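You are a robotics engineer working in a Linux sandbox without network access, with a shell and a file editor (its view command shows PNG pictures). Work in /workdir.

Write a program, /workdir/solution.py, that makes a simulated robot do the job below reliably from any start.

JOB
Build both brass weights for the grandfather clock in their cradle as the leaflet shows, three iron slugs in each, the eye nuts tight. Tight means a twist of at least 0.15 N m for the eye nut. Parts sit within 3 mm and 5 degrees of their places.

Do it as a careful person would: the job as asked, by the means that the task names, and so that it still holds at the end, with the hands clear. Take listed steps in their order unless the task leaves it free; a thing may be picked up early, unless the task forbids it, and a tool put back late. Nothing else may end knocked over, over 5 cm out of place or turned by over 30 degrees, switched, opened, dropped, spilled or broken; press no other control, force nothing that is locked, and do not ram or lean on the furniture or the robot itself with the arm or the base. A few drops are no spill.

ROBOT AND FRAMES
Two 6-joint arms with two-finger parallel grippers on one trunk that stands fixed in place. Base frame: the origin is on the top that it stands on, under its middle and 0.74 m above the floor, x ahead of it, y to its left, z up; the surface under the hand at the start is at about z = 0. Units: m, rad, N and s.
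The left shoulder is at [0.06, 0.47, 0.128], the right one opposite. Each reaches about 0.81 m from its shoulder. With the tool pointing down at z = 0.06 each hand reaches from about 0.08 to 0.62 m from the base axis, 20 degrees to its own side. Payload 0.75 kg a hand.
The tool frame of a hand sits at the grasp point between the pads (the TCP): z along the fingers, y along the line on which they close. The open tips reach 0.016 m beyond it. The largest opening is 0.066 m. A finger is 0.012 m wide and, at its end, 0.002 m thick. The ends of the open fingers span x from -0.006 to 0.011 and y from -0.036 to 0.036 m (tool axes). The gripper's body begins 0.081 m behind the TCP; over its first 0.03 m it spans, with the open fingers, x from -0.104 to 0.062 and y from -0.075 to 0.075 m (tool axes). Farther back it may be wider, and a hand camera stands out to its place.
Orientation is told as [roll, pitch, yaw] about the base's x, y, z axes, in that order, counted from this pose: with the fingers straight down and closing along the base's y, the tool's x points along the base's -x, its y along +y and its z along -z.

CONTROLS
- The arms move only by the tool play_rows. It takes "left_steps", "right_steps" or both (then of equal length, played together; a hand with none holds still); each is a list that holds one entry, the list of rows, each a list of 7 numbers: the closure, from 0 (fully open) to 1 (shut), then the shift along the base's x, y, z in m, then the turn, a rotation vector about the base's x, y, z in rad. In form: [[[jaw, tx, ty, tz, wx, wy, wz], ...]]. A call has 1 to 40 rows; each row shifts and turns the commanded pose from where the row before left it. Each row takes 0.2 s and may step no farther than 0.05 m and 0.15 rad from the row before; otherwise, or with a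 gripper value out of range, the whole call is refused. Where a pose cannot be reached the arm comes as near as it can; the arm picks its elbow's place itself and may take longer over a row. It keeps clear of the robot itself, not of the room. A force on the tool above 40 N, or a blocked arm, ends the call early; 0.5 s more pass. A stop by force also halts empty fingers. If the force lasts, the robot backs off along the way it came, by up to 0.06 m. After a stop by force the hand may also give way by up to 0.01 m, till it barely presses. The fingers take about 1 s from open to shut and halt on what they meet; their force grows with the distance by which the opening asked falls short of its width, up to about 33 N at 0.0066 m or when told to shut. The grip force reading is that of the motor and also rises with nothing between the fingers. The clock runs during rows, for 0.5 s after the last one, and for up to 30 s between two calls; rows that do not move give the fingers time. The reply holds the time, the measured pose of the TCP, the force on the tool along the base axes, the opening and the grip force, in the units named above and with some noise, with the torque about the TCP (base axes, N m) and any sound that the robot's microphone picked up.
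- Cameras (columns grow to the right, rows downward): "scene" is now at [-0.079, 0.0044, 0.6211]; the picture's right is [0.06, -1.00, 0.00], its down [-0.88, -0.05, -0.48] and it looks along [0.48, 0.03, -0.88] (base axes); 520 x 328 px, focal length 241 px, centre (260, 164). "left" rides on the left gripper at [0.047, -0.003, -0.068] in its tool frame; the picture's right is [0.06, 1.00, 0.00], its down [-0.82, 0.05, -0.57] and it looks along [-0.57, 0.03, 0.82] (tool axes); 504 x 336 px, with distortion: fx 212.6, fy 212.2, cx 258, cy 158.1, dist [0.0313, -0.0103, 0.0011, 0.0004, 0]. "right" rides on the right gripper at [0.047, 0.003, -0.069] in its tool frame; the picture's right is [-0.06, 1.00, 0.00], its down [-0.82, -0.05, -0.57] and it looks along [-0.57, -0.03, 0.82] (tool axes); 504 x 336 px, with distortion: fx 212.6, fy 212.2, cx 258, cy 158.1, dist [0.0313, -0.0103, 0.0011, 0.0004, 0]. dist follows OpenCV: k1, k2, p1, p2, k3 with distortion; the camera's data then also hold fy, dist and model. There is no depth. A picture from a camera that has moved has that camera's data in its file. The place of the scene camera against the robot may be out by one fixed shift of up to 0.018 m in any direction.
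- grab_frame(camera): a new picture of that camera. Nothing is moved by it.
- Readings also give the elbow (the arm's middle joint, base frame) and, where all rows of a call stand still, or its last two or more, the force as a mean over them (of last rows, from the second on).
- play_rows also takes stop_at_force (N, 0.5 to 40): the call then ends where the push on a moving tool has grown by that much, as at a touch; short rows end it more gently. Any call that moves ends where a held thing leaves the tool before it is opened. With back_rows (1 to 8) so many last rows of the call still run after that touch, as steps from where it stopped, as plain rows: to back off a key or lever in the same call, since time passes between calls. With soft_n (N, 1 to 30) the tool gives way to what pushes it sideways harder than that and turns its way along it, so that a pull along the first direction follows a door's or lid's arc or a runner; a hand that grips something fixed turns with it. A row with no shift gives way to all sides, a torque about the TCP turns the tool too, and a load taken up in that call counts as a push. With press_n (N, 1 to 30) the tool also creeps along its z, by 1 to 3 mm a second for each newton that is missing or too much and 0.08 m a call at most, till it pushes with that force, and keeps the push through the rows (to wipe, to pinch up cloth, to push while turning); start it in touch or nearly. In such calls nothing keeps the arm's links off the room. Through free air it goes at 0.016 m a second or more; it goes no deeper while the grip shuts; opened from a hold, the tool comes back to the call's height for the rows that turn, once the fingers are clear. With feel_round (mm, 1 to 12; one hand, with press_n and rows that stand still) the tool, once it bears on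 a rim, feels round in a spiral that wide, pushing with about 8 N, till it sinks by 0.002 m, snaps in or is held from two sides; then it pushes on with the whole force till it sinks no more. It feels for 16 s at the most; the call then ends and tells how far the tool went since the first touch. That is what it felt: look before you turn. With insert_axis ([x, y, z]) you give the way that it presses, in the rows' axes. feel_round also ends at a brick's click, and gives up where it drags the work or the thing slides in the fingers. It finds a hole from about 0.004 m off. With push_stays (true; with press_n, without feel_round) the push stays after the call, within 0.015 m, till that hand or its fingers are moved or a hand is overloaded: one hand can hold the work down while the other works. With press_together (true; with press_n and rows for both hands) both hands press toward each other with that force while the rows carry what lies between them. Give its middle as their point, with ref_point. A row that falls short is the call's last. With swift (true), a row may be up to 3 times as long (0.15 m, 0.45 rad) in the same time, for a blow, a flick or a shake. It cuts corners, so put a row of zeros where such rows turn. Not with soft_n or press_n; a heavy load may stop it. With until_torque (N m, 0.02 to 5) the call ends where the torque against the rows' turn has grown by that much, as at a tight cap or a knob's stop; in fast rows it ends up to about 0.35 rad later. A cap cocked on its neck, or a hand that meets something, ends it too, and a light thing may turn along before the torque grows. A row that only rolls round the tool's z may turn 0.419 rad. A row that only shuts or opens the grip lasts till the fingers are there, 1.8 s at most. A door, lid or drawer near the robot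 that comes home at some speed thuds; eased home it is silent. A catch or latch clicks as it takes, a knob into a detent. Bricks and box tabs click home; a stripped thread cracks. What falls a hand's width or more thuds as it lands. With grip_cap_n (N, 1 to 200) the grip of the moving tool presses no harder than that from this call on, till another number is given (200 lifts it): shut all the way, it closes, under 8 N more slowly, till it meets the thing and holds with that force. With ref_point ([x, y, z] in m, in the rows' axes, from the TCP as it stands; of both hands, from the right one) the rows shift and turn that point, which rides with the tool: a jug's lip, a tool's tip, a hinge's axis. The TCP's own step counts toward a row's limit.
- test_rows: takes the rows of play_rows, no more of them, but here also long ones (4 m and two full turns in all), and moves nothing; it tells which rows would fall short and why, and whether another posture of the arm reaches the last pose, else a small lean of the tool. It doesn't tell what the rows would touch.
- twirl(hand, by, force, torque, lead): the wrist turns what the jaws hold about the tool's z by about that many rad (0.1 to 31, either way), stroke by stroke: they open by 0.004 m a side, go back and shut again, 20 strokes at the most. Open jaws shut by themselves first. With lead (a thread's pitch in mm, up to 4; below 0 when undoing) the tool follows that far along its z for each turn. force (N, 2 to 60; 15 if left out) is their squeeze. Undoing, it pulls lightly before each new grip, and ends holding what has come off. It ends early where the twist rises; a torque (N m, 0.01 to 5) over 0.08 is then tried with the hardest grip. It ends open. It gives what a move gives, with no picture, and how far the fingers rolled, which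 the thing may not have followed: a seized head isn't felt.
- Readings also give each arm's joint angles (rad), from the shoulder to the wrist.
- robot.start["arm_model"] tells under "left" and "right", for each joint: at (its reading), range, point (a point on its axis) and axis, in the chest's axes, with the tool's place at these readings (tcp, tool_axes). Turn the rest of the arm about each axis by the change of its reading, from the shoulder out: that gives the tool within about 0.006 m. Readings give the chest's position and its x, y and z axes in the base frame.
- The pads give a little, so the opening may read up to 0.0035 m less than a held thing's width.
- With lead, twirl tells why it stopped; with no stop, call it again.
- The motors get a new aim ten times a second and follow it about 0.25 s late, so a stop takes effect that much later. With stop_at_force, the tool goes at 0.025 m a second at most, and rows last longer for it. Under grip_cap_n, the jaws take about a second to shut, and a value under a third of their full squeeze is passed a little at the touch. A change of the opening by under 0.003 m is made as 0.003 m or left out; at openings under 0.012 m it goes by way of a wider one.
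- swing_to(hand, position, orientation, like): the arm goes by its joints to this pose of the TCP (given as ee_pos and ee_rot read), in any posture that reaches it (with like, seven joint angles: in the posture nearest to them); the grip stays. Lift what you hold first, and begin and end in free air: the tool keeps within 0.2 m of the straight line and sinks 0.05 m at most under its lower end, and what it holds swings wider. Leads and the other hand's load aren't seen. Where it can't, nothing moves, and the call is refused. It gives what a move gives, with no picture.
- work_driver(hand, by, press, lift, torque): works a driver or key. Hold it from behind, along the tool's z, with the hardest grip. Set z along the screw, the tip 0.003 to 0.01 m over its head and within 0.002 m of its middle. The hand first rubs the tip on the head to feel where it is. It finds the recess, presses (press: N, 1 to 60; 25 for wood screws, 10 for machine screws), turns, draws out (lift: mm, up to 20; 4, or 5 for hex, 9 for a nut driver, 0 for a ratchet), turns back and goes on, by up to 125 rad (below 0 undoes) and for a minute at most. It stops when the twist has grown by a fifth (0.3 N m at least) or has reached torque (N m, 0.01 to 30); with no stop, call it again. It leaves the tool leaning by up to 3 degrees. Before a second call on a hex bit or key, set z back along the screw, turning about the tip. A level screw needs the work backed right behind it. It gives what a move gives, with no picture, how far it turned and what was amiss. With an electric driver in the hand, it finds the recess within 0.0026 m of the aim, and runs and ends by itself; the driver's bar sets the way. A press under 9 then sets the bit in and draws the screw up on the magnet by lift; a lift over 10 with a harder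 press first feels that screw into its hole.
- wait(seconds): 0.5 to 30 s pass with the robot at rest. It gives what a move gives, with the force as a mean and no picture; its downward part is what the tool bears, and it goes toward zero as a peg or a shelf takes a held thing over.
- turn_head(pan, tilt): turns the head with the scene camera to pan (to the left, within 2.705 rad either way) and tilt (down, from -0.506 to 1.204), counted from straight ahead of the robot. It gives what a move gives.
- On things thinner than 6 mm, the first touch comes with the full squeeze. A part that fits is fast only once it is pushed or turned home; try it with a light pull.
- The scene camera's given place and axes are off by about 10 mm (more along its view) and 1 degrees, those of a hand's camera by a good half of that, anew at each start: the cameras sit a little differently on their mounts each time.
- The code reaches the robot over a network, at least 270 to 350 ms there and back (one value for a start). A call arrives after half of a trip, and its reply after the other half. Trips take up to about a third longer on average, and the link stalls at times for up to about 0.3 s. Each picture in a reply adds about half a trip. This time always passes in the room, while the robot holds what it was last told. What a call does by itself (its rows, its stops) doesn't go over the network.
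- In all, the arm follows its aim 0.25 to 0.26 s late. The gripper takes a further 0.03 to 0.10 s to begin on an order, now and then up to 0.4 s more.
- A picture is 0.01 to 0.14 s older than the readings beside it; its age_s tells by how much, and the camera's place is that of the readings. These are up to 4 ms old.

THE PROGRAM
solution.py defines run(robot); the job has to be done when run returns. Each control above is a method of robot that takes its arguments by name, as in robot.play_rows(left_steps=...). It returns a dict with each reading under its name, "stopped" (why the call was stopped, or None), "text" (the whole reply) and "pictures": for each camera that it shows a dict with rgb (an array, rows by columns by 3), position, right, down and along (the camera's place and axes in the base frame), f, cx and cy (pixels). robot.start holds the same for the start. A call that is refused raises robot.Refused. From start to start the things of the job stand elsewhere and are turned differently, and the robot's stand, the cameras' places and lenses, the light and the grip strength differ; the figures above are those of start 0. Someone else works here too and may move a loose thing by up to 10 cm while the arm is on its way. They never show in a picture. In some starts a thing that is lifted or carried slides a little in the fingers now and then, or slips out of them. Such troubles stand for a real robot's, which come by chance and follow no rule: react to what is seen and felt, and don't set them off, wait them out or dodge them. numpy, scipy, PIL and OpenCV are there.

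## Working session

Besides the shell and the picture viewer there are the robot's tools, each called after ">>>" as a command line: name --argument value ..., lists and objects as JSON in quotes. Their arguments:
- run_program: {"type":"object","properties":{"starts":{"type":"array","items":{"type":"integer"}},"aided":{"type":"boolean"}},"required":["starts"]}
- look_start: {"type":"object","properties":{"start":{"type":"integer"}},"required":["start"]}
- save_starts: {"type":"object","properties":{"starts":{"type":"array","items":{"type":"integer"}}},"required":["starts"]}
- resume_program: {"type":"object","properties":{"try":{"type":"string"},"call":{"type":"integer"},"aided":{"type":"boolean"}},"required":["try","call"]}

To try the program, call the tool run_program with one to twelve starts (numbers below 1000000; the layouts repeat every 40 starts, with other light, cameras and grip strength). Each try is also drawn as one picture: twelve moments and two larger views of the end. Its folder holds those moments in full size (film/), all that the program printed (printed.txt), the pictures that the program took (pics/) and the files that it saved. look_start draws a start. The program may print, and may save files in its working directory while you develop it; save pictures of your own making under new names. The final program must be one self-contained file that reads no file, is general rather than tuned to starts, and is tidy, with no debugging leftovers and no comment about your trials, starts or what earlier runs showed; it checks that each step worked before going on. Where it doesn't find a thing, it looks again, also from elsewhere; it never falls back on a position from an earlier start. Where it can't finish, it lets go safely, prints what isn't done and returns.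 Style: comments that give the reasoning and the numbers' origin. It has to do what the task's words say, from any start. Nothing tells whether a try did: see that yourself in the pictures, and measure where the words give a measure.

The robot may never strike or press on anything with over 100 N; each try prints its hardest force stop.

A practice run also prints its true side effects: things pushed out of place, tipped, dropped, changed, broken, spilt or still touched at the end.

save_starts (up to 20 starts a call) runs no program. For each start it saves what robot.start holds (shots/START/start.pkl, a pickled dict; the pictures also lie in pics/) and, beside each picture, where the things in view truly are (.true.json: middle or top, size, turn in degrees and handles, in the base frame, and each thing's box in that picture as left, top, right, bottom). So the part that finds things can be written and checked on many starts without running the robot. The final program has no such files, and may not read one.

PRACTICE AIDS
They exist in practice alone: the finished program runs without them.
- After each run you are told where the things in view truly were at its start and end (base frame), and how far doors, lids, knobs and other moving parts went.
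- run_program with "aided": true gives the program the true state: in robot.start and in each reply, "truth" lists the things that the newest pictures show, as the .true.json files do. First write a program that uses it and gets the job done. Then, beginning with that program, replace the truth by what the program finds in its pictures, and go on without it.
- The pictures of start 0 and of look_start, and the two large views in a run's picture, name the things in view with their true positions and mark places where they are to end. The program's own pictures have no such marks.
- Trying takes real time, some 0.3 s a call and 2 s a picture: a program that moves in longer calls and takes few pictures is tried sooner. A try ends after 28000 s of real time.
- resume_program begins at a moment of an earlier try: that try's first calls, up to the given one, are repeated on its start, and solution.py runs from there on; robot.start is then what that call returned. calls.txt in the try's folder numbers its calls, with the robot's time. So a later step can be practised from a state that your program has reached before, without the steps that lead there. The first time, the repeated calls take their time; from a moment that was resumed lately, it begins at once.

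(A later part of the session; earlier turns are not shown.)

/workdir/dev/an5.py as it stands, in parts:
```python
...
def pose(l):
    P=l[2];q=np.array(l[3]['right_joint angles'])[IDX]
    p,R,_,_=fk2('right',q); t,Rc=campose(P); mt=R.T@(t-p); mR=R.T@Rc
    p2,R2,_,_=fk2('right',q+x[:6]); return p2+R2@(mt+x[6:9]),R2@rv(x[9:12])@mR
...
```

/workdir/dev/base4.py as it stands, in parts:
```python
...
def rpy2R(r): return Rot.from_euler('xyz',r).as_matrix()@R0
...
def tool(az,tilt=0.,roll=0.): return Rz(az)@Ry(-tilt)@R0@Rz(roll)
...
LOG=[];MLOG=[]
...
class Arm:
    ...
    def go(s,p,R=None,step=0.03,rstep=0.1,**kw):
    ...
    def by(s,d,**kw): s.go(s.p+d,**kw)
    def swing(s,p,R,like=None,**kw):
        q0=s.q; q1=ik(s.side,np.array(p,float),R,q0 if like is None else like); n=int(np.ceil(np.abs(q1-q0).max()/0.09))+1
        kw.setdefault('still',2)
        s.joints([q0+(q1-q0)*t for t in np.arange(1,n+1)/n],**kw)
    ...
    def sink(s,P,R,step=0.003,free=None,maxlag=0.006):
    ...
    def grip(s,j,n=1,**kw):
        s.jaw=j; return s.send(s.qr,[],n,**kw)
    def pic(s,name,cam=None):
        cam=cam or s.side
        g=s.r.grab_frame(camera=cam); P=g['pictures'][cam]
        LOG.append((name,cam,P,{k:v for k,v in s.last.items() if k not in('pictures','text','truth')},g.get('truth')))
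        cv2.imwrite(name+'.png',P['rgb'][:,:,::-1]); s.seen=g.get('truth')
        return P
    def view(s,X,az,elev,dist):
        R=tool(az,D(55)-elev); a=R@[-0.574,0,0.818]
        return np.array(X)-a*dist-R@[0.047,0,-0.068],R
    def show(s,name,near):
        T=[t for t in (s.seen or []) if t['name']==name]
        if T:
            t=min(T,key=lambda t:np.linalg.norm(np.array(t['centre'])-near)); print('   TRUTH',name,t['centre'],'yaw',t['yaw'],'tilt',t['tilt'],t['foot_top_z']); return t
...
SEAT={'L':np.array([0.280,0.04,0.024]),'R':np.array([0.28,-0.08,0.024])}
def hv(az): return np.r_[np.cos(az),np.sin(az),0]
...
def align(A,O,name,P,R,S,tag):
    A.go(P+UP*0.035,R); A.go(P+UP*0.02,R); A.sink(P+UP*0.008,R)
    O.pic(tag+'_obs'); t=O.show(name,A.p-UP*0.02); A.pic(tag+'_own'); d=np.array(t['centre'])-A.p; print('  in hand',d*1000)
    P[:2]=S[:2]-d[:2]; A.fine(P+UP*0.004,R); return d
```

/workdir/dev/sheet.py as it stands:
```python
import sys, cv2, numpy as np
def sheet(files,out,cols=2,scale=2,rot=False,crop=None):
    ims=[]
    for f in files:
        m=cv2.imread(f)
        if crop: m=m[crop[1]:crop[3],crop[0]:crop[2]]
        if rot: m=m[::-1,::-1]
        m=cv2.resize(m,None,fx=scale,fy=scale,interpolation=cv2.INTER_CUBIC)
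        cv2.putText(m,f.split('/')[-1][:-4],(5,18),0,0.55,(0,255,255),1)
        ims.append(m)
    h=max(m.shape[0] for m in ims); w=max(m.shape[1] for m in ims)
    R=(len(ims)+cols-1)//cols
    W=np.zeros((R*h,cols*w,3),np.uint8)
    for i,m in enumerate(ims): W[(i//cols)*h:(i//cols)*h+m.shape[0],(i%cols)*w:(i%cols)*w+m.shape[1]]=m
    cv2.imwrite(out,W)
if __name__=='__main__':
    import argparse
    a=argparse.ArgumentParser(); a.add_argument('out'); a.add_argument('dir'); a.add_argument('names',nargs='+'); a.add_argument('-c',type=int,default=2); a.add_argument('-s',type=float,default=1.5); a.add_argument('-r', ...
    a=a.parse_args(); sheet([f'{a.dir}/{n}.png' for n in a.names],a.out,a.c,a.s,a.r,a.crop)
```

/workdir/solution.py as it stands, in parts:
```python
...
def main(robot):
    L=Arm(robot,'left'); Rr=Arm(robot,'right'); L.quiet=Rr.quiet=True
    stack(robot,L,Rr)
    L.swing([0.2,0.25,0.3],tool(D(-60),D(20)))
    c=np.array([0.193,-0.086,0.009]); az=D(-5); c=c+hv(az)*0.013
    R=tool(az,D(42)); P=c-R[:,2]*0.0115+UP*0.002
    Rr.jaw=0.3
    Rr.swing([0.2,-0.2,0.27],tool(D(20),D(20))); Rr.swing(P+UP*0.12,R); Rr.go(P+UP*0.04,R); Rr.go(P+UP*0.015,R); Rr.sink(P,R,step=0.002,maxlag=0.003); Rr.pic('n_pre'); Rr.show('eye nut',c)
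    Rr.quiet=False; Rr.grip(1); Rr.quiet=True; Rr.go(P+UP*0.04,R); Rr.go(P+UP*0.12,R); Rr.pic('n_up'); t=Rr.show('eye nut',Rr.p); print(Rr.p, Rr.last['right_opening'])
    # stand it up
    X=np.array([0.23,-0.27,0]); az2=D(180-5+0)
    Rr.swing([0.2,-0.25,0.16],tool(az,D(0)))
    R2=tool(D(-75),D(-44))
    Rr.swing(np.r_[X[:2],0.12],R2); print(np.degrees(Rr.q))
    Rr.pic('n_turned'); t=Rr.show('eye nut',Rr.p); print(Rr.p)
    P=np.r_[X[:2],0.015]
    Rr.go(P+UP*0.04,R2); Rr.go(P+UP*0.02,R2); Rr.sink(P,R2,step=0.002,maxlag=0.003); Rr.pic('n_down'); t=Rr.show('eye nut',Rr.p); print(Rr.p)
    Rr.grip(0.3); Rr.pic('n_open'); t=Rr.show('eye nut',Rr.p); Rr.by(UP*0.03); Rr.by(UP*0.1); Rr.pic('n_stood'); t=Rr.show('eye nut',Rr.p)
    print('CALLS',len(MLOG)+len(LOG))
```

>>> run_program --starts '[0]' --aided true

```text
start 0: the program ran to its end; ended at 539 s after 361 calls; force stops 0; side effects: none; picture: runs/018_start0/film.png
truly, at the start (base frame, m): weight spindle middle [0.492, 0.391, 0.087], turned 69.0 degrees; iron slug middle [0.175, 0.237, 0.021], turned 1.0 degrees; iron slug middle [0.268, 0.457, 0.021], turned -2.0 degrees; iron slug middle [0.162, 0.009, 0.021], turned 44.0 degrees; brass shell middle [0.364, -0.131, 0.069], turned -153.0 degrees; brass top middle [0.351, -0.426, 0.008], turned -176.0 degrees; weight spindle middle [0.16, 0.117, 0.087], turned -7.0 degrees; iron slug middle [-0.003, 0.132, 0.021], turned -162.0 degrees; iron slug middle [0.257, 0.262, 0.021], turned -21.0 degrees; iron slug middle [0.383, -0.034, 0.021], turned -165.0 degrees; brass shell middle [0.429, -0.305, 0.069], turned -112.0 degrees; brass top middle [0.103, -0.12, 0.008], turned 139.0 degrees; eye nut middle [0.208, -0.379, 0.006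], turned -3.0 degrees; eye nut middle [0.193, -0.086, 0.006], turned -95.0 degrees; parts board middle [0.39, 0.26, 0.009], turned -90.0 degrees; leaflet middle [0.558, 0.031, 0.133], turned -91.0 degrees
truly, at the end (base frame, m): weight spindle middle [0.492, 0.391, 0.087], turned 69.0 degrees; iron slug middle [0.268, 0.457, 0.021], turned -2.0 degrees; brass shell middle [0.364, -0.131, 0.069], turned -153.0 degrees; brass top middle [0.28, -0.079, 0.169], turned -171.0 degrees; weight spindle middle [0.28, -0.08, 0.097], turned 0.0 degrees; iron slug middle [-0.003, 0.132, 0.021], turned -162.0 degrees; iron slug middle [0.383, -0.034, 0.021], turned -165.0 degrees; brass shell middle [0.28, -0.08, 0.098], turned -81.0 degrees; brass top middle [0.103, -0.12, 0.008], turned 139.0 degrees; eye nut middle [0.208, -0.379, 0.006], turned -3.0 degrees; eye nut middle [0.23, -0.263, 0.021], turned -160.0 degrees; parts board middle [0.39, 0.26, 0.009], turned -90.0 degrees; leaflet middle [0.558, 0.031, 0.133], turned -91.0 degrees
399  -44.8922]
  fine [5.8 1.3 1.9 2.6 1.9 1.3 1.3 0.6] [-0.13  0.01 -0.41]
  sink -0.3,0.6,19.6|0.5 -1.0,-0.0,16.2|1.7 -0.6,-0.1,14.0|1.4 -0.8,-0.3,11.1|1.2 -0.9,-0.8,7.4|0.5 -1.1,-0.9,3.8|0.7 -1.2,-0.5,3.0|-1.3 -1.5,-1.0,0.3|0.5
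  sink -2.7,-0.4,86.1|-1.4 -0.9,-0.2,71.4|1.0 -0.2,0.0,57.1|0.6 0.7,-0.4,41.7|1.5 -0.1,-0.4,27.4|1.6 0.4,-0.2,12.0|1.6 1.3,-0.5,1.6|1.6 1.7,-0.2,-1.6|2.5
  sink 1.8,-0.3,18.3|2.2 1.7,-0.3,16.5|2.5 1.4,-0.1,15.2|1.9 1.2,0.2,12.8|2.1 1.0,0.5,11.1|2.4 0.9,0.9,10.6|3.0 1.0,1.4,10.5|4.8 1.2,1.7,10.4|6.0
  sink 0.0,0.6,12.2|2.7 0.6,0.9,8.7|2.1 -0.3,1.3,5.5|3.9 -0.1,1.1,3.0|2.8 -0.1,-0.6,-0.2|2.1
  fine [0.6] [-0.06  0.3  -0.28]
lift [-1.6669  1.5312 29.6205] 0.0561 [-0.7  0.1 -5.3]
  sink -0.3,0.4,12.3|2.5 0.1,0.1,8.9|1.6 0.3,0.3,7.0|2.5 -0.2,-0.7,2.7|0.3 0.2,0.1,-0.1|2.7
   TRUTH brass top [0.283, -0.077, 0.201] yaw -170.0 tilt 1 [0.193, 0.209]
  in hand [  2.7935   2.9423 -14.8518]
  fine [5.7 5.7 2.5 3.  4.8 5.4 3.  3.  1.7] [-0.08 -0.36  0.1 ]
  sink 2.0,1.1,40.0|-0.6 -1.8,1.7,38.5|0.6 0.4,-0.4,37.1|1.9 -0.7,-0.4,34.6|1.9 -0.5,-0.2,32.8|1.9 -0.4,-0.2,31.3|2.1 -0.7,-0.7,29.3|2.1 0.1,-0.5,25.9|-0.7 0.0,-0.3,24.6|1.2 0.2,-0.4,22.9|1.6 0.2,-0.4,21.4|2.3 0.1,-0.5,19.6|2.5 0.2,-0.4,17.3|1.5 0.3,-0.4,14.5|1.5 0.2,-0.4,12.8|2.8 0.2,-0.5,10.4|2.0 0.5,-0.0,9.3|6.1 0.9,0.4,9.5|7.1 1.0,0.7,9.5|9.1
   TRUTH brass top [0.28, -0.079, 0.169] yaw -171.0 tilt 0 [0.161, 0.176]
   TRUTH brass shell [0.28, -0.08, 0.098] yaw -81.0 tilt 0 [0.029, 0.167]
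CALLS 323
  sink -1.1,0.3,13.1|2.0 -0.4,0.8,11.7|2.2 -0.0,0.1,9.3|2.5 0.0,-0.5,6.6|2.3 0.2,-1.2,4.0|2.4 0.3,-1.7,1.0|1.2 0.6,-0.1,0.3|3.1
   TRUTH eye nut [0.193, -0.086, 0.006] yaw -95.0 tilt 103 [-0.008, 0.021]
 r 504.8 p [199.  -85.3  19.7] z [ 0.666 -0.06  -0.743] F [-0.4, -4.4, 3.1] T [0.01, 0.11, 0.06] o 0.0195 32.6  
   TRUTH eye nut [0.193, -0.083, 0.126] yaw -95.0 tilt 102 [0.11, 0.142]
[ 0.1991 -0.0838  0.1388] 0.0195
[ 18.2567 -18.0198 141.0311  49.1783  64.5214  67.4929]
   TRUTH eye nut [0.229, -0.258, 0.127] yaw -158.0 tilt 17 [0.104, 0.15]
[ 0.2292 -0.2704  0.1226]
  sink -0.8,-0.2,18.0|1.2 -1.0,-0.4,15.5|2.9 -0.5,-0.1,13.0|3.4 0.1,-0.1,10.6|2.1 0.7,0.2,8.7|1.9 1.4,-0.3,7.5|1.7 1.4,-0.5,5.4|1.3 -0.0,-0.3,3.2|2.6 -1.0,0.7,2.9|8.3 -0.8,0.8,2.3|12.5
   TRUTH eye nut [0.229, -0.258, 0.023] yaw -158.0 tilt 12 [0.0, 0.046]
[ 0.2292 -0.2692  0.0173]
   TRUTH eye nut [0.23, -0.263, 0.021] yaw -160.0 tilt 0 [0.0, 0.042]
   TRUTH eye nut [0.23, -0.263, 0.021] yaw -160.0 tilt 0 [0.0, 0.042]
CALLS 361
```

```bash
cd /workdir && tail -3 runs/018_start0/calls.txt; cat dev/base4.py - > solution.py <<'EOF'
def roll(A,a,n=None,**kw):
    n=n or int(np.ceil(abs(a)/0.4)); z=rpy2R(A.last[A.side+'_ee_rot'])[:,2]
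    Arm.last=A.r.play_rows(**{A.side+'_steps':[[[A.jaw,0,0,0,*[float(x) for x in z*a/n]]]*n+[[A.jaw,0,0,0,0,0,0]]*2]},**kw)
def main(robot):
    L=Arm(robot,'left',jaw=0.); Rr=Arm(robot,'right',jaw=0.3); L.quiet=Rr.quiet=True; S=SEAT['R']
    Rr.band=np.zeros(6)
    L.swing(*L.view([0.28,-0.08,0.19],D(-65),D(15),0.2))
    R=tool(D(200),0); P=np.array([0.23,-0.263,0.034])
    Rr.swing(P+UP*0.14,tool(D(20),0)); Rr.swing(P+UP*0.12,tool(D(110),0)); Rr.swing(P+UP*0.1,R); Rr.jaw=0.55; Rr.go(P+UP*0.04,R); Rr.go(P+UP*0.02,R); Rr.sink(P,R,step=0.002,maxlag=0.003); Rr.pic('p_pre'); Rr.show('eye nut',P)
    Rr.quiet=False; Rr.grip(1); Rr.quiet=True; Rr.load=0.4; Rr.go(P+UP*0.04,R); Rr.go(P+UP*0.23,R); Rr.pic('p_up'); Rr.show('eye nut',Rr.p); print(Rr.p,np.degrees(Rr.q))
    R=tool(D(215),0); P=np.r_[S[:2],0.185+0.034]
    d=align(Rr,L,'eye nut',P,R,S,'nut')
    Rr.sink(P-UP*0.02,R,step=0.002,free=P[2]-0.002,maxlag=0.005)
    def rep(tag):
        L.pic(tag); t=[t for t in L.seen if t['name']=='eye nut' and t['centre'][2]>0.1]; l=Rr.last
        print(tag,'q6 %.0f'%np.degrees(l['right_joint angles'][6]),(Rr.p*1000).round(1),l['right_ft_force'],l['right_wrist_torque'],l['right_opening'],[(x['centre'],x['yaw'],x['tilt']) for x in t],l['stopped'] or '',[x for x in l['text'].split('\n') if not x.startswith(('clock','left','right','chest','head'))])
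    rep('t0')
    for k in range(7): roll(Rr,D(45)); rep(f't{k+1}')
    print('CALLS',len(MLOG)+len(LOG))
EOF
```

```text
359 536.4 s play_rows
360 538.3 s play_rows
361 538.7 s grab_frame
```

>>> resume_program --try "018_start0" --call 361 --aided true

```text
start 0: the program ran to its end; ended at 625 s after 57 calls; force stops 0; side effects: cw eye1 is still touched; picture: runs/019_start0/film.png
truly, at the start (base frame, m): weight spindle middle [0.492, 0.391, 0.087], turned 69.0 degrees; iron slug middle [0.175, 0.237, 0.021], turned 1.0 degrees; iron slug middle [0.268, 0.457, 0.021], turned -2.0 degrees; iron slug middle [0.162, 0.009, 0.021], turned 44.0 degrees; brass shell middle [0.364, -0.131, 0.069], turned -153.0 degrees; brass top middle [0.351, -0.426, 0.008], turned -176.0 degrees; weight spindle middle [0.16, 0.117, 0.087], turned -7.0 degrees; iron slug middle [-0.003, 0.132, 0.021], turned -162.0 degrees; iron slug middle [0.257, 0.262, 0.021], turned -21.0 degrees; iron slug middle [0.383, -0.034, 0.021], turned -165.0 degrees; brass shell middle [0.429, -0.305, 0.069], turned -112.0 degrees; brass top middle [0.103, -0.12, 0.008], turned 139.0 degrees; eye nut middle [0.208, -0.379, 0.006], turned -3.0 degrees; eye nut middle [0.193, -0.086, 0.006], turned -95.0 degrees; parts board middle [0.39, 0.26, 0.009], turned -90.0 degrees; leaflet middle [0.558, 0.031, 0.133], turned -91.0 degrees
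truly, at the end (base frame, m): weight spindle middle [0.492, 0.391, 0.087], turned 69.0 degrees; iron slug middle [0.268, 0.457, 0.021], turned -2.0 degrees; brass shell middle [0.364, -0.131, 0.069], turned -153.0 degrees; brass top middle [0.279, -0.082, 0.169], turned 176.0 degrees; weight spindle middle [0.28, -0.081, 0.098], turned 0.0 degrees; iron slug middle [-0.003, 0.132, 0.021], turned -162.0 degrees; iron slug middle [0.383, -0.034, 0.021], turned -165.0 degrees; brass shell middle [0.279, -0.081, 0.098], turned -81.0 degrees; brass top middle [0.103, -0.12, 0.008], turned 139.0 degrees; eye nut middle [0.208, -0.379, 0.006], turned -3.0 degrees; eye nut middle [0.278, -0.082, 0.202], turned -94.0 degrees; leaflet middle [0.558, 0.031, 0.133], turned -91.0 degrees; parts board middle [0.39, 0.26, 0.009], turned -90.0 degrees
  sink -0.5,-0.1,18.7|2.5 0.2,0.7,16.6|2.3 0.1,0.5,14.5|2.4 0.0,0.4,12.3|2.6 -0.3,0.1,10.5|2.2 0.1,0.4,8.9|2.8 0.6,0.8,6.8|2.5 -0.2,-0.2,4.6|1.0 -0.1,-0.3,2.7|2.3 -0.5,-0.7,0.9|3.5 -0.4,-0.6,-1.1|3.4
   TRUTH eye nut [0.23, -0.263, 0.021] yaw -160.0 tilt 0 [0.0, 0.042]
 r 578.0 p [ 231.8 -262.8   34.1] z [ 0.006  0.005 -1.   ] F [1.2, 1.1, 4.6] T [-0.03, 0.02, 0.09] o 0.0041 32.8  
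   TRUTH eye nut [0.229, -0.263, 0.251] yaw -158.0 tilt 0 [0.23, 0.272]
[ 0.2314 -0.2606  0.2644] [  50.7892  -16.5323  100.4686   -0.1234   95.8986 -149.0047]
  sink -1.0,-0.7,7.1|2.4 -0.6,0.3,3.4|2.7 -0.7,0.0,-0.1|2.8
   TRUTH eye nut [0.275, -0.083, 0.213] yaw -143.0 tilt 1 [0.192, 0.234]
  in hand [ -4.2758  -3.0452 -13.927 ]
  fine [7.  4.4 1.3 1.6 1.6 1.8 1.7 3.1 1.3] [-0.03 -0.02  0.07]
  sink 0.6,0.1,21.3|2.0 0.3,-0.2,18.1|2.7 0.2,-0.3,18.0|4.6 0.1,-0.3,18.0|5.2 0.1,-0.4,18.0|6.4
t0 q6 -159 [284.3 -77.4 217. ] [4.2, 5.4, 6.4] [-0.14, 0.17, 0.09] 0.0041 [([0.28, -0.08, 0.203], -144.0, 0)]  []
t1 q6 -114 [285.6 -80.6 216.8] [1.0, -2.4, 1.4] [0.02, 0.01, 0.12] 0.0041 [([0.28, -0.078, 0.203], 172.0, 1)]  []
t2 q6 -68 [283.8 -81.  217.4] [1.0, -2.0, 2.9] [-0.01, 0.05, 0.11] 0.0041 [([0.281, -0.073, 0.203], 125.0, 2)]  []
t3 q6 -23 [280.1 -80.5 217.3] [-0.6, -5.0, 3.1] [-0.23, 0.21, 0.1] 0.0041 [([0.284, -0.072, 0.203], 79.0, 3)]  []
t4 q6 22 [276.3 -79.2 217.1] [-6.1, -9.7, -1.6] [0.02, 0.13, 0.11] 0.0041 [([0.285, -0.074, 0.203], 33.0, 2)]  []
t5 q6 68 [274.  -76.9 216.5] [-5.9, -8.2, -2.6] [0.16, 0.13, 0.08] 0.0041 [([0.283, -0.078, 0.203], -12.0, 1)]  []
t6 q6 113 [273.7 -75.1 216. ] [-5.1, -5.3, -4.4] [0.16, 0.05, 0.09] 0.004 [([0.28, -0.08, 0.202], -53.0, 0)]  []
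t7 q6 158 [276.3 -75.7 216.4] [-3.0, -5.1, -3.2] [0.13, 0.29, 0.11] 0.0042 [([0.278, -0.082, 0.202], -94.0, 1)]  []
CALLS 50
```

```bash
cd /workdir && python3 dev/sheet.py /tmp/n.png runs/019_start0 p_pre p_up nut_own nut_obs t0 t2 t4 t6 t7 -c 3 -s 2.2 -r --crop 140 70 370 240
```

```text
(no output)
```

View /tmp/n.png

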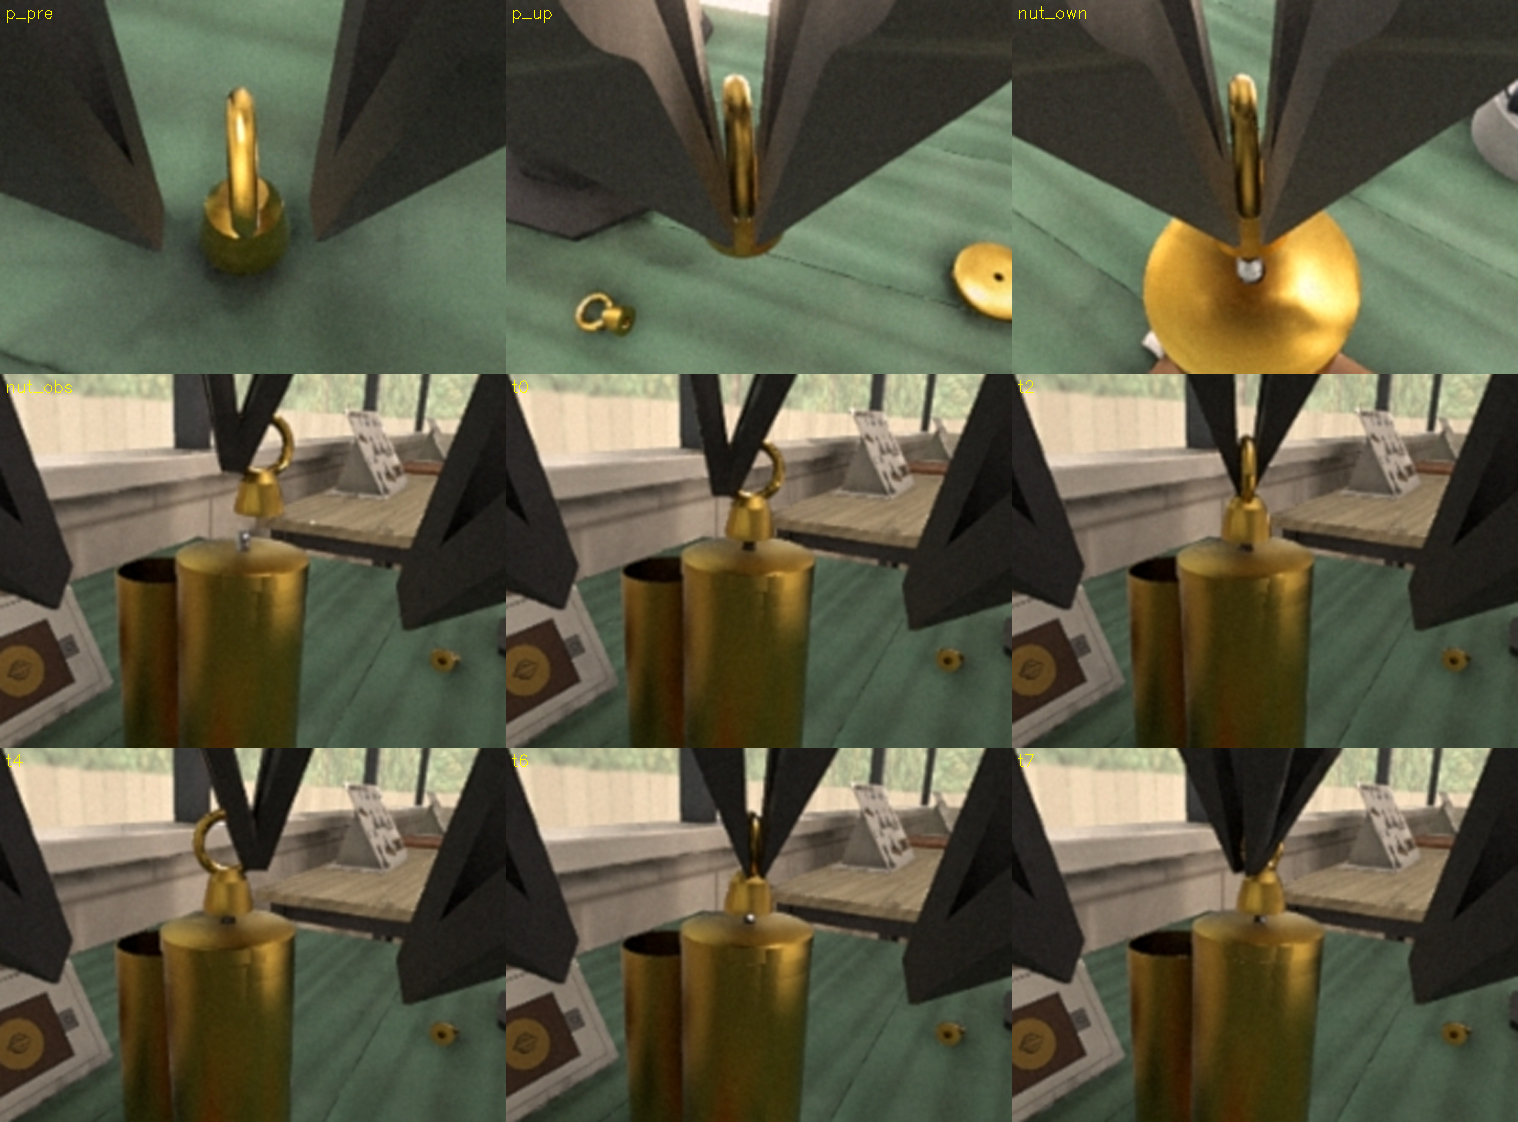

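```bash
cd /workdir && cat dev/base4.py - > solution.py <<'EOF'
def rows(A,spec,**kw):
    z=rpy2R(A.last[A.side+'_ee_rot'])[:,2]; out=[]
    for jaw,a,n in spec: out+=[[jaw,0,0,0,*[float(x) for x in z*a/n]]]*n; A.jaw=jaw
    Arm.last=A.r.play_rows(**{A.side+'_steps':[out]},**kw)
def main(robot):
    L=Arm(robot,'left',jaw=0.); Rr=Arm(robot,'right',jaw=0.3); L.quiet=Rr.quiet=True; S=SEAT['R']
    Rr.band=np.zeros(6)
    L.swing(*L.view([0.28,-0.08,0.19],D(-65),D(15),0.2))
    R=tool(D(200),0); P=np.array([0.23,-0.263,0.034])+hv(D(200))*0.0055
    Rr.swing(P+UP*0.14,tool(D(20),0)); Rr.swing(P+UP*0.12,tool(D(110),0)); Rr.swing(P+UP*0.1,R); Rr.jaw=0.55; Rr.go(P+UP*0.04,R); Rr.go(P+UP*0.02,R); Rr.sink(P,R,step=0.002,maxlag=0.003); Rr.pic('p_pre'); Rr.show('eye nut',P)
    Rr.quiet=False; Rr.grip(1); Rr.quiet=True; Rr.load=0.4; Rr.go(P+UP*0.04,R); Rr.go(P+UP*0.23,R); Rr.pic('p_up'); Rr.show('eye nut',Rr.p); print(Rr.p,np.degrees(Rr.q))
    R=tool(D(215),0); P=np.r_[S[:2],0.185+0.034]
    d=align(Rr,L,'eye nut',P,R,S,'nut')
    Rr.sink(P-UP*0.02,R,step=0.002,free=P[2]-0.002,maxlag=0.005)
    def rep(tag,pic=True):
        l=Rr.last; t=[]
        if pic: L.pic(tag); t=[t for t in L.seen if t['name']=='eye nut' and t['centre'][2]>0.1]
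        print(tag,'q6 %.0f'%np.degrees(l['right_joint angles'][6]),(Rr.p*1000).round(1),l['right_ft_force'],l['right_wrist_torque'][2],l['right_opening'],[(x['centre'],x['yaw'],x['tilt']) for x in t],l['stopped'] or '',[x for x in l['text'].split('\n') if not x.startswith(('clock','left','right','chest','head'))] or '')
        return t
    rep('t0')
    for k in range(3): rows(Rr,[(1,D(100),6),(1,0,1)]); rep(f't{k+1}')
    for c in range(22):
        rows(Rr,[(0.3,0,1),(0.3,-np.pi,8),(0.3,0,2)]); t=rep(f'c{c}o')
        rows(Rr,[(1,0,1)])
        n=12 if t[0]['centre'][2]<0.1985 else 3
        for k in range(n):
            rows(Rr,[(1,np.pi/n,3),(1,0,2)],until_torque=0.25); 
            T=Rr.last['right_wrist_torque'][2]
            if n==3 or T>0.15 or k==0: rep(f'c{c}_{k}',False)
            if T>0.4 or Rr.last['stopped']: break
        if T>0.4 or Rr.last['stopped']: break
    rep('end'); rows(Rr,[(0.3,0,1)]); rep('open'); Rr.by(UP*0.06); rep('up')
    print('CALLS',len(MLOG)+len(LOG))
EOF
```

```text
(no output)
```

>>> resume_program --try "018_start0" --call 361 --aided true

```text
start 0: the program ran to its end; ended at 810 s after 180 calls; force stops 1, the hardest at 40 N; side effects: none; picture: runs/020_start0/film.png
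truly, at the start (base frame, m): weight spindle middle [0.492, 0.391, 0.087], turned 69.0 degrees; iron slug middle [0.175, 0.237, 0.021], turned 1.0 degrees; iron slug middle [0.268, 0.457, 0.021], turned -2.0 degrees; iron slug middle [0.162, 0.009, 0.021], turned 44.0 degrees; brass shell middle [0.364, -0.131, 0.069], turned -153.0 degrees; brass top middle [0.351, -0.426, 0.008], turned -176.0 degrees; weight spindle middle [0.16, 0.117, 0.087], turned -7.0 degrees; iron slug middle [-0.003, 0.132, 0.021], turned -162.0 degrees; iron slug middle [0.257, 0.262, 0.021], turned -21.0 degrees; iron slug middle [0.383, -0.034, 0.021], turned -165.0 degrees; brass shell middle [0.429, -0.305, 0.069], turned -112.0 degrees; brass top middle [0.103, -0.12, 0.008], turned 139.0 degrees; eye nut middle [0.208, -0.379, 0.006], turned -3.0 degrees; eye nut middle [0.193, -0.086, 0.006], turned -95.0 degrees; parts board middle [0.39, 0.26, 0.009], turned -90.0 degrees; leaflet middle [0.558, 0.031, 0.133], turned -91.0 degrees
truly, at the end (base frame, m): weight spindle middle [0.492, 0.391, 0.087], turned 69.0 degrees; iron slug middle [0.268, 0.457, 0.021], turned -2.0 degrees; brass shell middle [0.364, -0.131, 0.069], turned -153.0 degrees; brass top middle [0.28, -0.08, 0.169], turned -171.0 degrees; weight spindle middle [0.28, -0.08, 0.097], turned 1.0 degrees; iron slug middle [-0.003, 0.132, 0.021], turned -162.0 degrees; iron slug middle [0.383, -0.034, 0.021], turned -165.0 degrees; brass shell middle [0.28, -0.079, 0.098], turned -80.0 degrees; brass top middle [0.103, -0.12, 0.008], turned 139.0 degrees; eye nut middle [0.208, -0.379, 0.006], turned -3.0 degrees; eye nut middle [0.28, -0.08, 0.199], turned 55.0 degrees; leaflet middle [0.558, 0.031, 0.133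], turned -91.0 degrees; parts board middle [0.39, 0.26, 0.009], turned -90.0 degrees
1 q6 -175 [273.5 -84.1 216.6] [-2.0, -6.3, -0.3] 0.06 0.0055 []  ['stops so far: 1, the hardest at 40 N']
c17_2 q6 -175 [273.5 -84.2 216.6] [-2.7, -3.7, 0.5] 0.12 0.0054 []  ['stops so far: 1, the hardest at 40 N']
c18o q6 -175 [273.6 -83.9 215.1] [0.2, 2.4, 1.2] -0.09 0.0462 [([0.28, -0.08, 0.199], 56.0, 0)]  ['stops so far: 1, the hardest at 40 N']
c18_0 q6 -175 [271.2 -84.7 216. ] [-3.2, -4.7, 0.9] -0.14 0.0061 []  ['stops so far: 1, the hardest at 40 N']
c18_1 q6 -175 [271.2 -84.6 216.1] [-3.5, -4.7, -0.4] -0.09 0.0061 []  ['stops so far: 1, the hardest at 40 N']
c18_2 q6 -175 [271.2 -84.6 216.1] [-2.6, -3.2, 0.0] -0.09 0.0061 []  ['stops so far: 1, the hardest at 40 N']
c19o q6 -175 [272.9 -84.5 215.8] [-1.8, -2.9, -0.1] -0.04 0.0461 [([0.28, -0.08, 0.199], 54.0, 0)]  ['stops so far: 1, the hardest at 40 N']
c19_0 q6 -175 [272.7 -84.6 216.5] [0.4, 0.6, 3.3] -0.1 0.0058 []  ['stops so far: 1, the hardest at 40 N']
c19_1 q6 -175 [272.7 -84.6 216.5] [0.3, 0.8, 3.7] -0.1 0.0058 []  ['stops so far: 1, the hardest at 40 N']
c19_2 q6 -175 [272.7 -84.6 216.5] [-0.2, 0.8, 3.6] -0.12 0.0058 []  ['stops so far: 1, the hardest at 40 N']
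c20o q6 -175 [274.  -83.9 214.8] [2.8, 3.5, 3.8] 0.01 0.0458 [([0.28, -0.08, 0.199], 54.0, 0)]  ['stops so far: 1, the hardest at 40 N']
c20_0 q6 -175 [272.3 -84.  216.1] [0.6, 1.1, 4.4] -0.07 0.0059 []  ['stops so far: 1, the hardest at 40 N']
c20_1 q6 -175 [272.3 -84.  216.1] [-0.1, 1.3, 4.7] -0.09 0.0059 []  ['stops so far: 1, the hardest at 40 N']
c20_2 q6 -175 [272.3 -84.  216.1] [0.6, 2.1, 4.1] -0.09 0.0058 []  ['stops so far: 1, the hardest at 40 N']
c21o q6 -175 [276.  -85.2 216. ] [1.7, 3.6, 3.2] 0.07 0.0458 [([0.28, -0.08, 0.199], 54.0, 0)]  ['stops so far: 1, the hardest at 40 N']
c21_0 q6 -175 [273.1 -84.5 216.2] [-3.4, -8.3, 0.6] 0.03 0.0057 []  ['stops so far: 1, the hardest at 40 N']
c21_1 q6 -175 [273.1 -84.5 216.2] [-2.5, -8.1, -0.6] 0.03 0.0057 []  ['stops so far: 1, the hardest at 40 N']
c21_2 q6 -175 [273.1 -84.5 216.2] [-2.7, -7.1, 0.7] 0.05 0.0057 []  ['stops so far: 1, the hardest at 40 N']
end q6 -175 [273.1 -84.5 216.2] [-2.7, -7.1, 0.7] 0.05 0.0057 [([0.28, -0.079, 0.199], 55.0, 0)]  ['stops so far: 1, the hardest at 40 N']
open q6 -175 [273.1 -84.3 216.1] [1.5, 0.0, 0.8] 0.05 0.0457 [([0.28, -0.08, 0.199], 55.0, 0)]  ['stops so far: 1, the hardest at 40 N']
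up q6 -175 [272.6 -85.3 243.3] [-4.5, -11.7, -5.1] -0.03 0.0457 [([0.28, -0.08, 0.199], 55.0, 0)]  ['stops so far: 1, the hardest at 40 N']
CALLS 66
```

```bash
cd /workdir && cut -c1-200 runs/020_start0/printed.txt
```

```text
  sink -0.4,-0.2,18.4|2.5 -0.1,1.1,16.0|2.4 -0.7,0.3,13.8|2.4 -0.2,0.7,11.7|2.5 -0.0,0.3,9.8|2.7 0.3,-0.7,8.8|2.8 0.6,-0.2,6.6|2.2 0.6,-0.4,4.6|2.4 0.2,-0.5,2.3|2.3 -0.2,0.4,0.1|3.4
   TRUTH eye nut [0.23, -0.263, 0.021] yaw -160.0 tilt 0 [0.0, 0.042]
 r 576.6 p [ 224.6 -264.    34.7] z [ 0.005  0.004 -1.   ] F [-1.3, -1.6, -0.3] T [0.1, -0.04, -0.03] o 0.004 32.5 stopped in row 1 (right hand): the force on the tool passed its limit at 40 N (the re
   TRUTH eye nut [0.233, -0.262, 0.249] yaw -159.0 tilt 0 [0.228, 0.27]
[ 0.226  -0.2633  0.2634] [  51.2293  -17.7854  101.7925   -0.0086   95.5076 -149.295 ]
  sink -0.8,-0.3,6.9|2.1 -0.9,-0.2,4.0|2.8 -0.3,0.6,2.7|2.3 -1.1,-0.2,-2.6|2.5
   TRUTH eye nut [0.282, -0.077, 0.21] yaw -144.0 tilt 0 [0.189, 0.231]
  in hand [  3.1322   3.2173 -14.4139]
  fine [3.9 0.6] [0.05 0.06 0.32]
  sink 0.3,-0.3,22.7|2.1 0.6,-0.0,20.5|2.6 0.0,0.2,18.4|1.7 0.0,0.3,18.4|2.6 -0.1,0.0,18.3|3.5 0.0,0.0,18.2|3.1
t0 q6 -159 [276.9 -83.2 217.2] [0.9, 1.5, 3.1] 0.03 0.004 [([0.28, -0.08, 0.203], -144.0, 0)]  ['stops so far: 1, the hardest at 40 N']
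t1 q6 -59 [275.6 -84.3 217.4] [-2.1, -3.9, -2.5] 0.13 0.004 [([0.278, -0.085, 0.203], 117.0, 2)]  ['stops so far: 1, the hardest at 40 N']
t2 q6 41 [276.9 -84.9 217.3] [0.6, -1.4, -0.6] 0.1 0.0041 [([0.277, -0.084, 0.203], 16.0, 2)]  ['stops so far: 1, the hardest at 40 N']
t3 q6 142 [277.7 -84.6 217.1] [-0.1, -3.6, -2.2] 0.16 0.0039 [([0.279, -0.082, 0.202], -83.0, 1)]  ['stops so far: 1, the hardest at 40 N']
c0o q6 -38 [276.5 -86.4 215.3] [-0.9, -2.4, -0.2] -0.07 0.0465 [([0.28, -0.08, 0.202], -83.0, 0)]  ['stops so far: 1, the hardest at 40 N']
c0_0 q6 22 [272.2 -84.9 215.1] [-4.8, -6.6, -0.8] 0.11 0.0041 []  ['stops so far: 1, the hardest at 40 N']
c0_1 q6 82 [271.3 -80.1 215.4] [-2.9, -1.0, 0.0] 0.19 0.0044 []  ['stops so far: 1, the hardest at 40 N']
c0_2 q6 142 [273.2 -82.8 216.5] [-1.9, -5.1, 0.1] 0.15 0.0041 []  ['stops so far: 1, the hardest at 40 N']
c1o q6 -37 [274.3 -85.3 215.6] [-4.4, -7.5, -4.6] -0.1 0.0455 [([0.28, -0.08, 0.201], 96.0, 0)]  ['stops so far: 1, the hardest at 40 N']
c1_0 q6 22 [272.8 -83.8 215.5] [-4.7, -5.7, -0.8] 0.1 0.0046 []  ['stops so far: 1, the hardest at 40 N']
c1_1 q6 82 [272.2 -79.5 215.6] [-3.3, -2.6, -0.8] 0.18 0.0053 []  ['stops so far: 1, the hardest at 40 N']
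c1_2 q6 142 [274.1 -82.6 216.9] [0.2, 0.2, 0.9] 0.08 0.0041 []  ['stops so far: 1, the hardest at 40 N']
c2o q6 -37 [275.  -85.8 215.9] [-4.1, -7.0, -2.9] -0.07 0.0462 [([0.28, -0.08, 0.201], -85.0, 0)]  ['stops so far: 1, the hardest at 40 N']
c2_0 q6 22 [272.8 -83.6 215.2] [-2.1, -4.8, 0.4] 0.11 0.0055 []  ['stops so far: 1, the hardest at 40 N']
c2_1 q6 82 [273.3 -80.  216.4] [-1.6, -1.4, 1.0] 0.16 0.0061 []  ['stops so far: 1, the hardest at 40 N']
c2_2 q6 142 [274.3 -83.3 218.3] [-2.1, -4.7, -1.2] 0.13 0.004 []  ['stops so far: 1, the hardest at 40 N']
c3o q6 -37 [274.5 -85.1 216.2] [-4.3, -8.4, -4.7] -0.07 0.0463 [([0.28, -0.08, 0.2], 95.0, 0)]  ['stops so far: 1, the hardest at 40 N']
c3_0 q6 22 [273.5 -83.1 216.9] [-2.3, -2.6, -0.2] 0.12 0.0059 []  ['stops so far: 1, the hardest at 40 N']
c3_1 q6 82 [272.9 -80.2 218.4] [-2.5, -3.1, -0.6] 0.18 0.0064 []  ['stops so far: 1, the hardest at 40 N']
c3_2 q6 142 [275.  -81.6 219.6] [0.9, 3.0, 2.7] 0.14 0.0042 []  ['stops so far: 1, the hardest at 40 N']
c4o q6 -37 [276.4 -83.3 215.6] [1.7, 4.6, 2.6] -0.11 0.0464 [([0.28, -0.08, 0.2], -82.0, 0)]  ['stops so far: 1, the hardest at 40 N']
c4_0 q6 22 [274.  -82.3 215.6] [-2.1, -6.4, -0.6] 0.14 0.0064 []  ['stops so far: 1, the hardest at 40 N']
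c4_1 q6 82 [272.6 -80.  217.9] [-2.9, -3.7, -1.6] 0.18 0.0067 []  ['stops so far: 1, the hardest at 40 N']
c4_2 q6 142 [274.6 -82.  219.6] [-2.5, -6.4, -2.2] 0.11 0.0042 []  ['stops so far: 1, the hardest at 40 N']
c5o q6 -37 [276.8 -82.8 216.4] [0.2, 0.3, 1.7] -0.06 0.0464 [([0.28, -0.08, 0.199], 97.0, 0)]  ['stops so far: 1, the hardest at 40 N']
c5_0 q6 21 [273.7 -81.7 215.3] [-5.0, -7.0, 0.1] 0.17 0.0068 []  ['stops so far: 1, the hardest at 40 N']
c5_1 q6 22 [273.7 -81.5 215.4] [-3.3, -7.9, 0.0] 0.16 0.0068 []  ['stops so far: 1, the hardest at 40 N']
c5_2 q6 22 [273.8 -81.4 215.4] [-2.5, -6.7, -0.6] 0.19 0.0068 []  ['stops so far: 1, the hardest at 40 N']
c6o q6 -157 [275.2 -84.5 216.6] [-5.7, -10.0, -4.5] -0.02 0.0458 [([0.28, -0.08, 0.199], 41.0, 0)]  ['stops so far: 1, the hardest at 40 N']
c6_0 q6 -129 [273.5 -82.  217.5] [-0.9, 0.6, 5.6] 0.11 0.0067 []  ['stops so far: 1, the hardest at 40 N']
c6_1 q6 -129 [273.7 -81.8 217.6] [-0.8, 1.0, 1.8] 0.12 0.0067 []  ['stops so far: 1, the hardest at 40 N']
c6_2 q6 -128 [273.7 -81.7 217.6] [-3.5, -4.7, 0.3] 0.15 0.0066 []  ['stops so far: 1, the hardest at 40 N']
c7o q6 -175 [275.6 -83.1 216.4] [1.7, 4.3, 2.4] -0.13 0.0466 [([0.28, -0.08, 0.199], 26.0, 0)]  ['stops so far: 1, the hardest at 40 N']
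c7_0 q6 -154 [271.5 -81.  215.7] [-1.0, 1.0, 1.3] 0.13 0.0103 []  ['stops so far: 1, the hardest at 40 N']
c7_1 q6 -153 [273.  -81.7 216.4] [-1.6, -1.0, 3.2] 0.1 0.0068 []  ['stops so far: 1, the hardest at 40 N']
c7_2 q6 -153 [273.  -81.9 216.4] [-1.8, -2.4, -0.9] 0.02 0.0066 []  ['stops so far: 1, the hardest at 40 N']
c8o q6 -175 [274.6 -82.8 214.2] [2.5, 5.4, 2.8] -0.1 0.0466 [([0.28, -0.08, 0.199], 38.0, 0)]  ['stops so far: 1, the hardest at 40 N']
c8_0 q6 -164 [271.4 -81.8 214.8] [-0.4, 0.8, 1.1] 0.15 0.0105 []  ['stops so far: 1, the hardest at 40 N']
c8_1 q6 -164 [271.4 -81.6 214.8] [-1.3, 1.2, 0.8] 0.11 0.0104 []  ['stops so far: 1, the hardest at 40 N']
c8_2 q6 -163 [271.4 -81.5 214.8] [0.4, 5.4, 3.5] 0.14 0.0105 []  ['stops so far: 1, the hardest at 40 N']
c9o q6 -175 [273.8 -82.6 212.9] [3.2, 7.0, 3.0] -0.05 0.0465 [([0.28, -0.08, 0.199], 42.0, 0)]  ['stops so far: 1, the hardest at 40 N']
c9_0 q6 -171 [271.8 -82.4 212.2] [1.7, 8.1, 5.4] 0.11 0.0125 []  ['stops so far: 1, the hardest at 40 N']
c9_1 q6 -171 [271.6 -82.2 212.1] [0.6, 3.3, 1.2] 0.1 0.0125 []  ['stops so far: 1, the hardest at 40 N']
c9_2 q6 -171 [271.5 -82.3 212.1] [1.0, 3.0, 1.4] 0.07 0.0125 []  ['stops so far: 1, the hardest at 40 N']
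c10o q6 -175 [273.  -83.8 213. ] [-1.6, -1.2, -0.5] -0.02 0.0465 [([0.28, -0.08, 0.199], 44.0, 0)]  ['stops so far: 1, the hardest at 40 N']
c10_0 q6 -173 [272.4 -84.5 216.7] [0.3, 0.7, 3.3] 0.11 0.0057 []  ['stops so far: 1, the hardest at 40 N']
c10_1 q6 -173 [272.5 -84.5 216.7] [0.2, 0.4, 3.3] 0.1 0.0057 []  ['stops so far: 1, the hardest at 40 N']
c10_2 q6 -173 [272.6 -84.6 216.7] [0.9, 0.3, 2.4] 0.08 0.0057 []  ['stops so far: 1, the hardest at 40 N']
c11o q6 -175 [273.8 -83.5 212.9] [0.5, 6.4, 3.1] -0.09 0.0457 [([0.28, -0.08, 0.199], 54.0, 0)]  ['stops so far: 1, the hardest at 40 N']
c11_0 q6 -175 [270.2 -83.4 214.3] [-1.0, -0.7, 2.8] 0.13 0.0093 []  ['stops so far: 1, the hardest at 40 N']
c11_1 q6 -174 [270.  -83.1 214.2] [-1.8, 1.2, 2.0] 0.12 0.0092 []  ['stops so far: 1, the hardest at 40 N']
c11_2 q6 -174 [269.9 -83.1 214.2] [-0.9, 0.1, 3.7] 0.13 0.0092 []  ['stops so far: 1, the hardest at 40 N']
c12o q6 -175 [272.4 -84.3 214.6] [-4.6, -7.5, -4.4] -0.06 0.0462 [([0.28, -0.08, 0.199], 53.0, 0)]  ['stops so far: 1, the hardest at 40 N']
c12_0 q6 -175 [271.6 -84.6 216.2] [-0.5, -1.4, 2.9] 0.11 0.0059 []  ['stops so far: 1, the hardest at 40 N']
c12_1 q6 -175 [271.7 -84.4 216.2] [0.4, 2.7, 5.6] 0.09 0.0059 []  ['stops so far: 1, the hardest at 40 N']
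c12_2 q6 -175 [271.8 -84.3 216.2] [0.2, 2.5, 6.2] 0.08 0.0059 []  ['stops so far: 1, the hardest at 40 N']
c13o q6 -175 [273.4 -83.7 214.7] [2.4, 4.3, 2.7] -0.09 0.0459 [([0.28, -0.08, 0.199], 54.0, 0)]  ['stops so far: 1, the hardest at 40 N']
c13_0 q6 -175 [272.6 -84.7 216.4] [-2.7, -4.4, 0.3] 0.15 0.0058 []  ['stops so far: 1, the hardest at 40 N']
c13_1 q6 -175 [272.6 -84.6 216.4] [-2.3, -5.0, -0.6] 0.1 0.0058 []  ['stops so far: 1, the hardest at 40 N']
c13_2 q6 -175 [272.6 -84.6 216.4] [-2.3, -4.6, -0.8] 0.1 0.0058 []  ['stops so far: 1, the hardest at 40 N']
c14o q6 -175 [274.1 -83.6 215.7] [0.6, 4.5, 1.7] -0.08 0.0458 [([0.28, -0.08, 0.199], 54.0, 0)]  ['stops so far: 1, the hardest at 40 N']
c14_0 q6 -175 [273.2 -84.4 216.5] [2.4, 6.0, 7.1] -0.08 0.0057 []  ['stops so far: 1, the hardest at 40 N']
c14_1 q6 -175 [273.3 -84.4 216.5] [2.5, 5.4, 6.8] -0.06 0.0057 []  ['stops so far: 1, the hardest at 40 N']
c14_2 q6 -175 [273.3 -84.4 216.5] [2.1, 6.0, 6.5] -0.04 0.0057 []  ['stops so far: 1, the hardest at 40 N']
c15o q6 -175 [276.5 -85.6 216.6] [1.0, 2.6, 3.0] -0.04 0.0457 [([0.28, -0.08, 0.199], 55.0, 0)]  ['stops so far: 1, the hardest at 40 N']
c15_0 q6 -175 [273.3 -84.  216.3] [-2.5, -7.2, 0.3] 0.1 0.0055 []  ['stops so far: 1, the hardest at 40 N']
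c15_1 q6 -175 [273.2 -84.  216.3] [-2.5, -7.0, 0.2] 0.07 0.0054 []  ['stops so far: 1, the hardest at 40 N']
c15_2 q6 -175 [273.2 -84.  216.3] [-2.8, -7.0, 0.2] 0.09 0.0054 []  ['stops so far: 1, the hardest at 40 N']
c16o q6 -175 [273.6 -84.5 215.7] [-2.4, -6.2, -2.6] -0.07 0.046 [([0.28, -0.08, 0.199], 56.0, 0)]  ['stops so far: 1, the hardest at 40 N']
c16_0 q6 -175 [272.4 -84.9 216.5] [-2.2, -4.9, 0.9] -0.06 0.0058 []  ['stops so far: 1, the hardest at 40 N']
c16_1 q6 -175 [272.5 -84.8 216.5] [-1.9, -4.9, -0.1] -0.05 0.0058 []  ['stops so far: 1, the hardest at 40 N']
c16_2 q6 -175 [272.5 -84.8 216.5] [-2.7, -5.3, -0.5] -0.06 0.0058 []  ['stops so far: 1, the hardest at 40 N']
c17o q6 -175 [274.  -83.9 215.7] [2.0, 4.1, 2.4] -0.08 0.0458 [([0.28, -0.08, 0.199], 54.0, 0)]  ['stops so far: 1, the hardest at 40 N']
c17_0 q6 -175 [273.7 -84.  216.5] [2.2, 3.1, 4.7] -0.09 0.0055 []  ['stops so far: 1, the hardest at 40 N']
c17_1 q6 -175 [273.5 -84.1 216.6] [-2.0, -6.3, -0.3] 0.06 0.0055 []  ['stops so far: 1, the hardest at 40 N']
c17_2 q6 -175 [273.5 -84.2 216.6] [-2.7, -3.7, 0.5] 0.12 0.0054 []  ['stops so far: 1, the hardest at 40 N']
c18o q6 -175 [273.6 -83.9 215.1] [0.2, 2.4, 1.2] -0.09 0.0462 [([0.28, -0.08, 0.199], 56.0, 0)]  ['stops so far: 1, the hardest at 40 N']
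c18_0 q6 -175 [271.2 -84.7 216. ] [-3.2, -4.7, 0.9] -0.14 0.0061 []  ['stops so far: 1, the hardest at 40 N']
c18_1 q6 -175 [271.2 -84.6 216.1] [-3.5, -4.7, -0.4] -0.09 0.0061 []  ['stops so far: 1, the hardest at 40 N']
c18_2 q6 -175 [271.2 -84.6 216.1] [-2.6, -3.2, 0.0] -0.09 0.0061 []  ['stops so far: 1, the hardest at 40 N']
c19o q6 -175 [272.9 -84.5 215.8] [-1.8, -2.9, -0.1] -0.04 0.0461 [([0.28, -0.08, 0.199], 54.0, 0)]  ['stops so far: 1, the hardest at 40 N']
c19_0 q6 -175 [272.7 -84.6 216.5] [0.4, 0.6, 3.3] -0.1 0.0058 []  ['stops so far: 1, the hardest at 40 N']
c19_1 q6 -175 [272.7 -84.6 216.5] [0.3, 0.8, 3.7] -0.1 0.0058 []  ['stops so far: 1, the hardest at 40 N']
c19_2 q6 -175 [272.7 -84.6 216.5] [-0.2, 0.8, 3.6] -0.12 0.0058 []  ['stops so far: 1, the hardest at 40 N']
c20o q6 -175 [274.  -83.9 214.8] [2.8, 3.5, 3.8] 0.01 0.0458 [([0.28, -0.08, 0.199], 54.0, 0)]  ['stops so far: 1, the hardest at 40 N']
c20_0 q6 -175 [272.3 -84.  216.1] [0.6, 1.1, 4.4] -0.07 0.0059 []  ['stops so far: 1, the hardest at 40 N']
c20_1 q6 -175 [272.3 -84.  216.1] [-0.1, 1.3, 4.7] -0.09 0.0059 []  ['stops so far: 1, the hardest at 40 N']
c20_2 q6 -175 [272.3 -84.  216.1] [0.6, 2.1, 4.1] -0.09 0.0058 []  ['stops so far: 1, the hardest at 40 N']
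c21o q6 -175 [276.  -85.2 216. ] [1.7, 3.6, 3.2] 0.07 0.0458 [([0.28, -0.08, 0.199], 54.0, 0)]  ['stops so far: 1, the hardest at 40 N']
c21_0 q6 -175 [273.1 -84.5 216.2] [-3.4, -8.3, 0.6] 0.03 0.0057 []  ['stops so far: 1, the hardest at 40 N']
c21_1 q6 -175 [273.1 -84.5 216.2] [-2.5, -8.1, -0.6] 0.03 0.0057 []  ['stops so far: 1, the hardest at 40 N']
c21_2 q6 -175 [273.1 -84.5 216.2] [-2.7, -7.1, 0.7] 0.05 0.0057 []  ['stops so far: 1, the hardest at 40 N']
end q6 -175 [273.1 -84.5 216.2] [-2.7, -7.1, 0.7] 0.05 0.0057 [([0.28, -0.079, 0.199], 55.0, 0)]  ['stops so far: 1, the hardest at 40 N']
open q6 -175 [273.1 -84.3 216.1] [1.5, 0.0, 0.8] 0.05 0.0457 [([0.28, -0.08, 0.199], 55.0, 0)]  ['stops so far: 1, the hardest at 40 N']
up q6 -175 [272.6 -85.3 243.3] [-4.5, -11.7, -5.1] -0.03 0.0457 [([0.28, -0.08, 0.199], 55.0, 0)]  ['stops so far: 1, the hardest at 40 N']
CALLS 66
```

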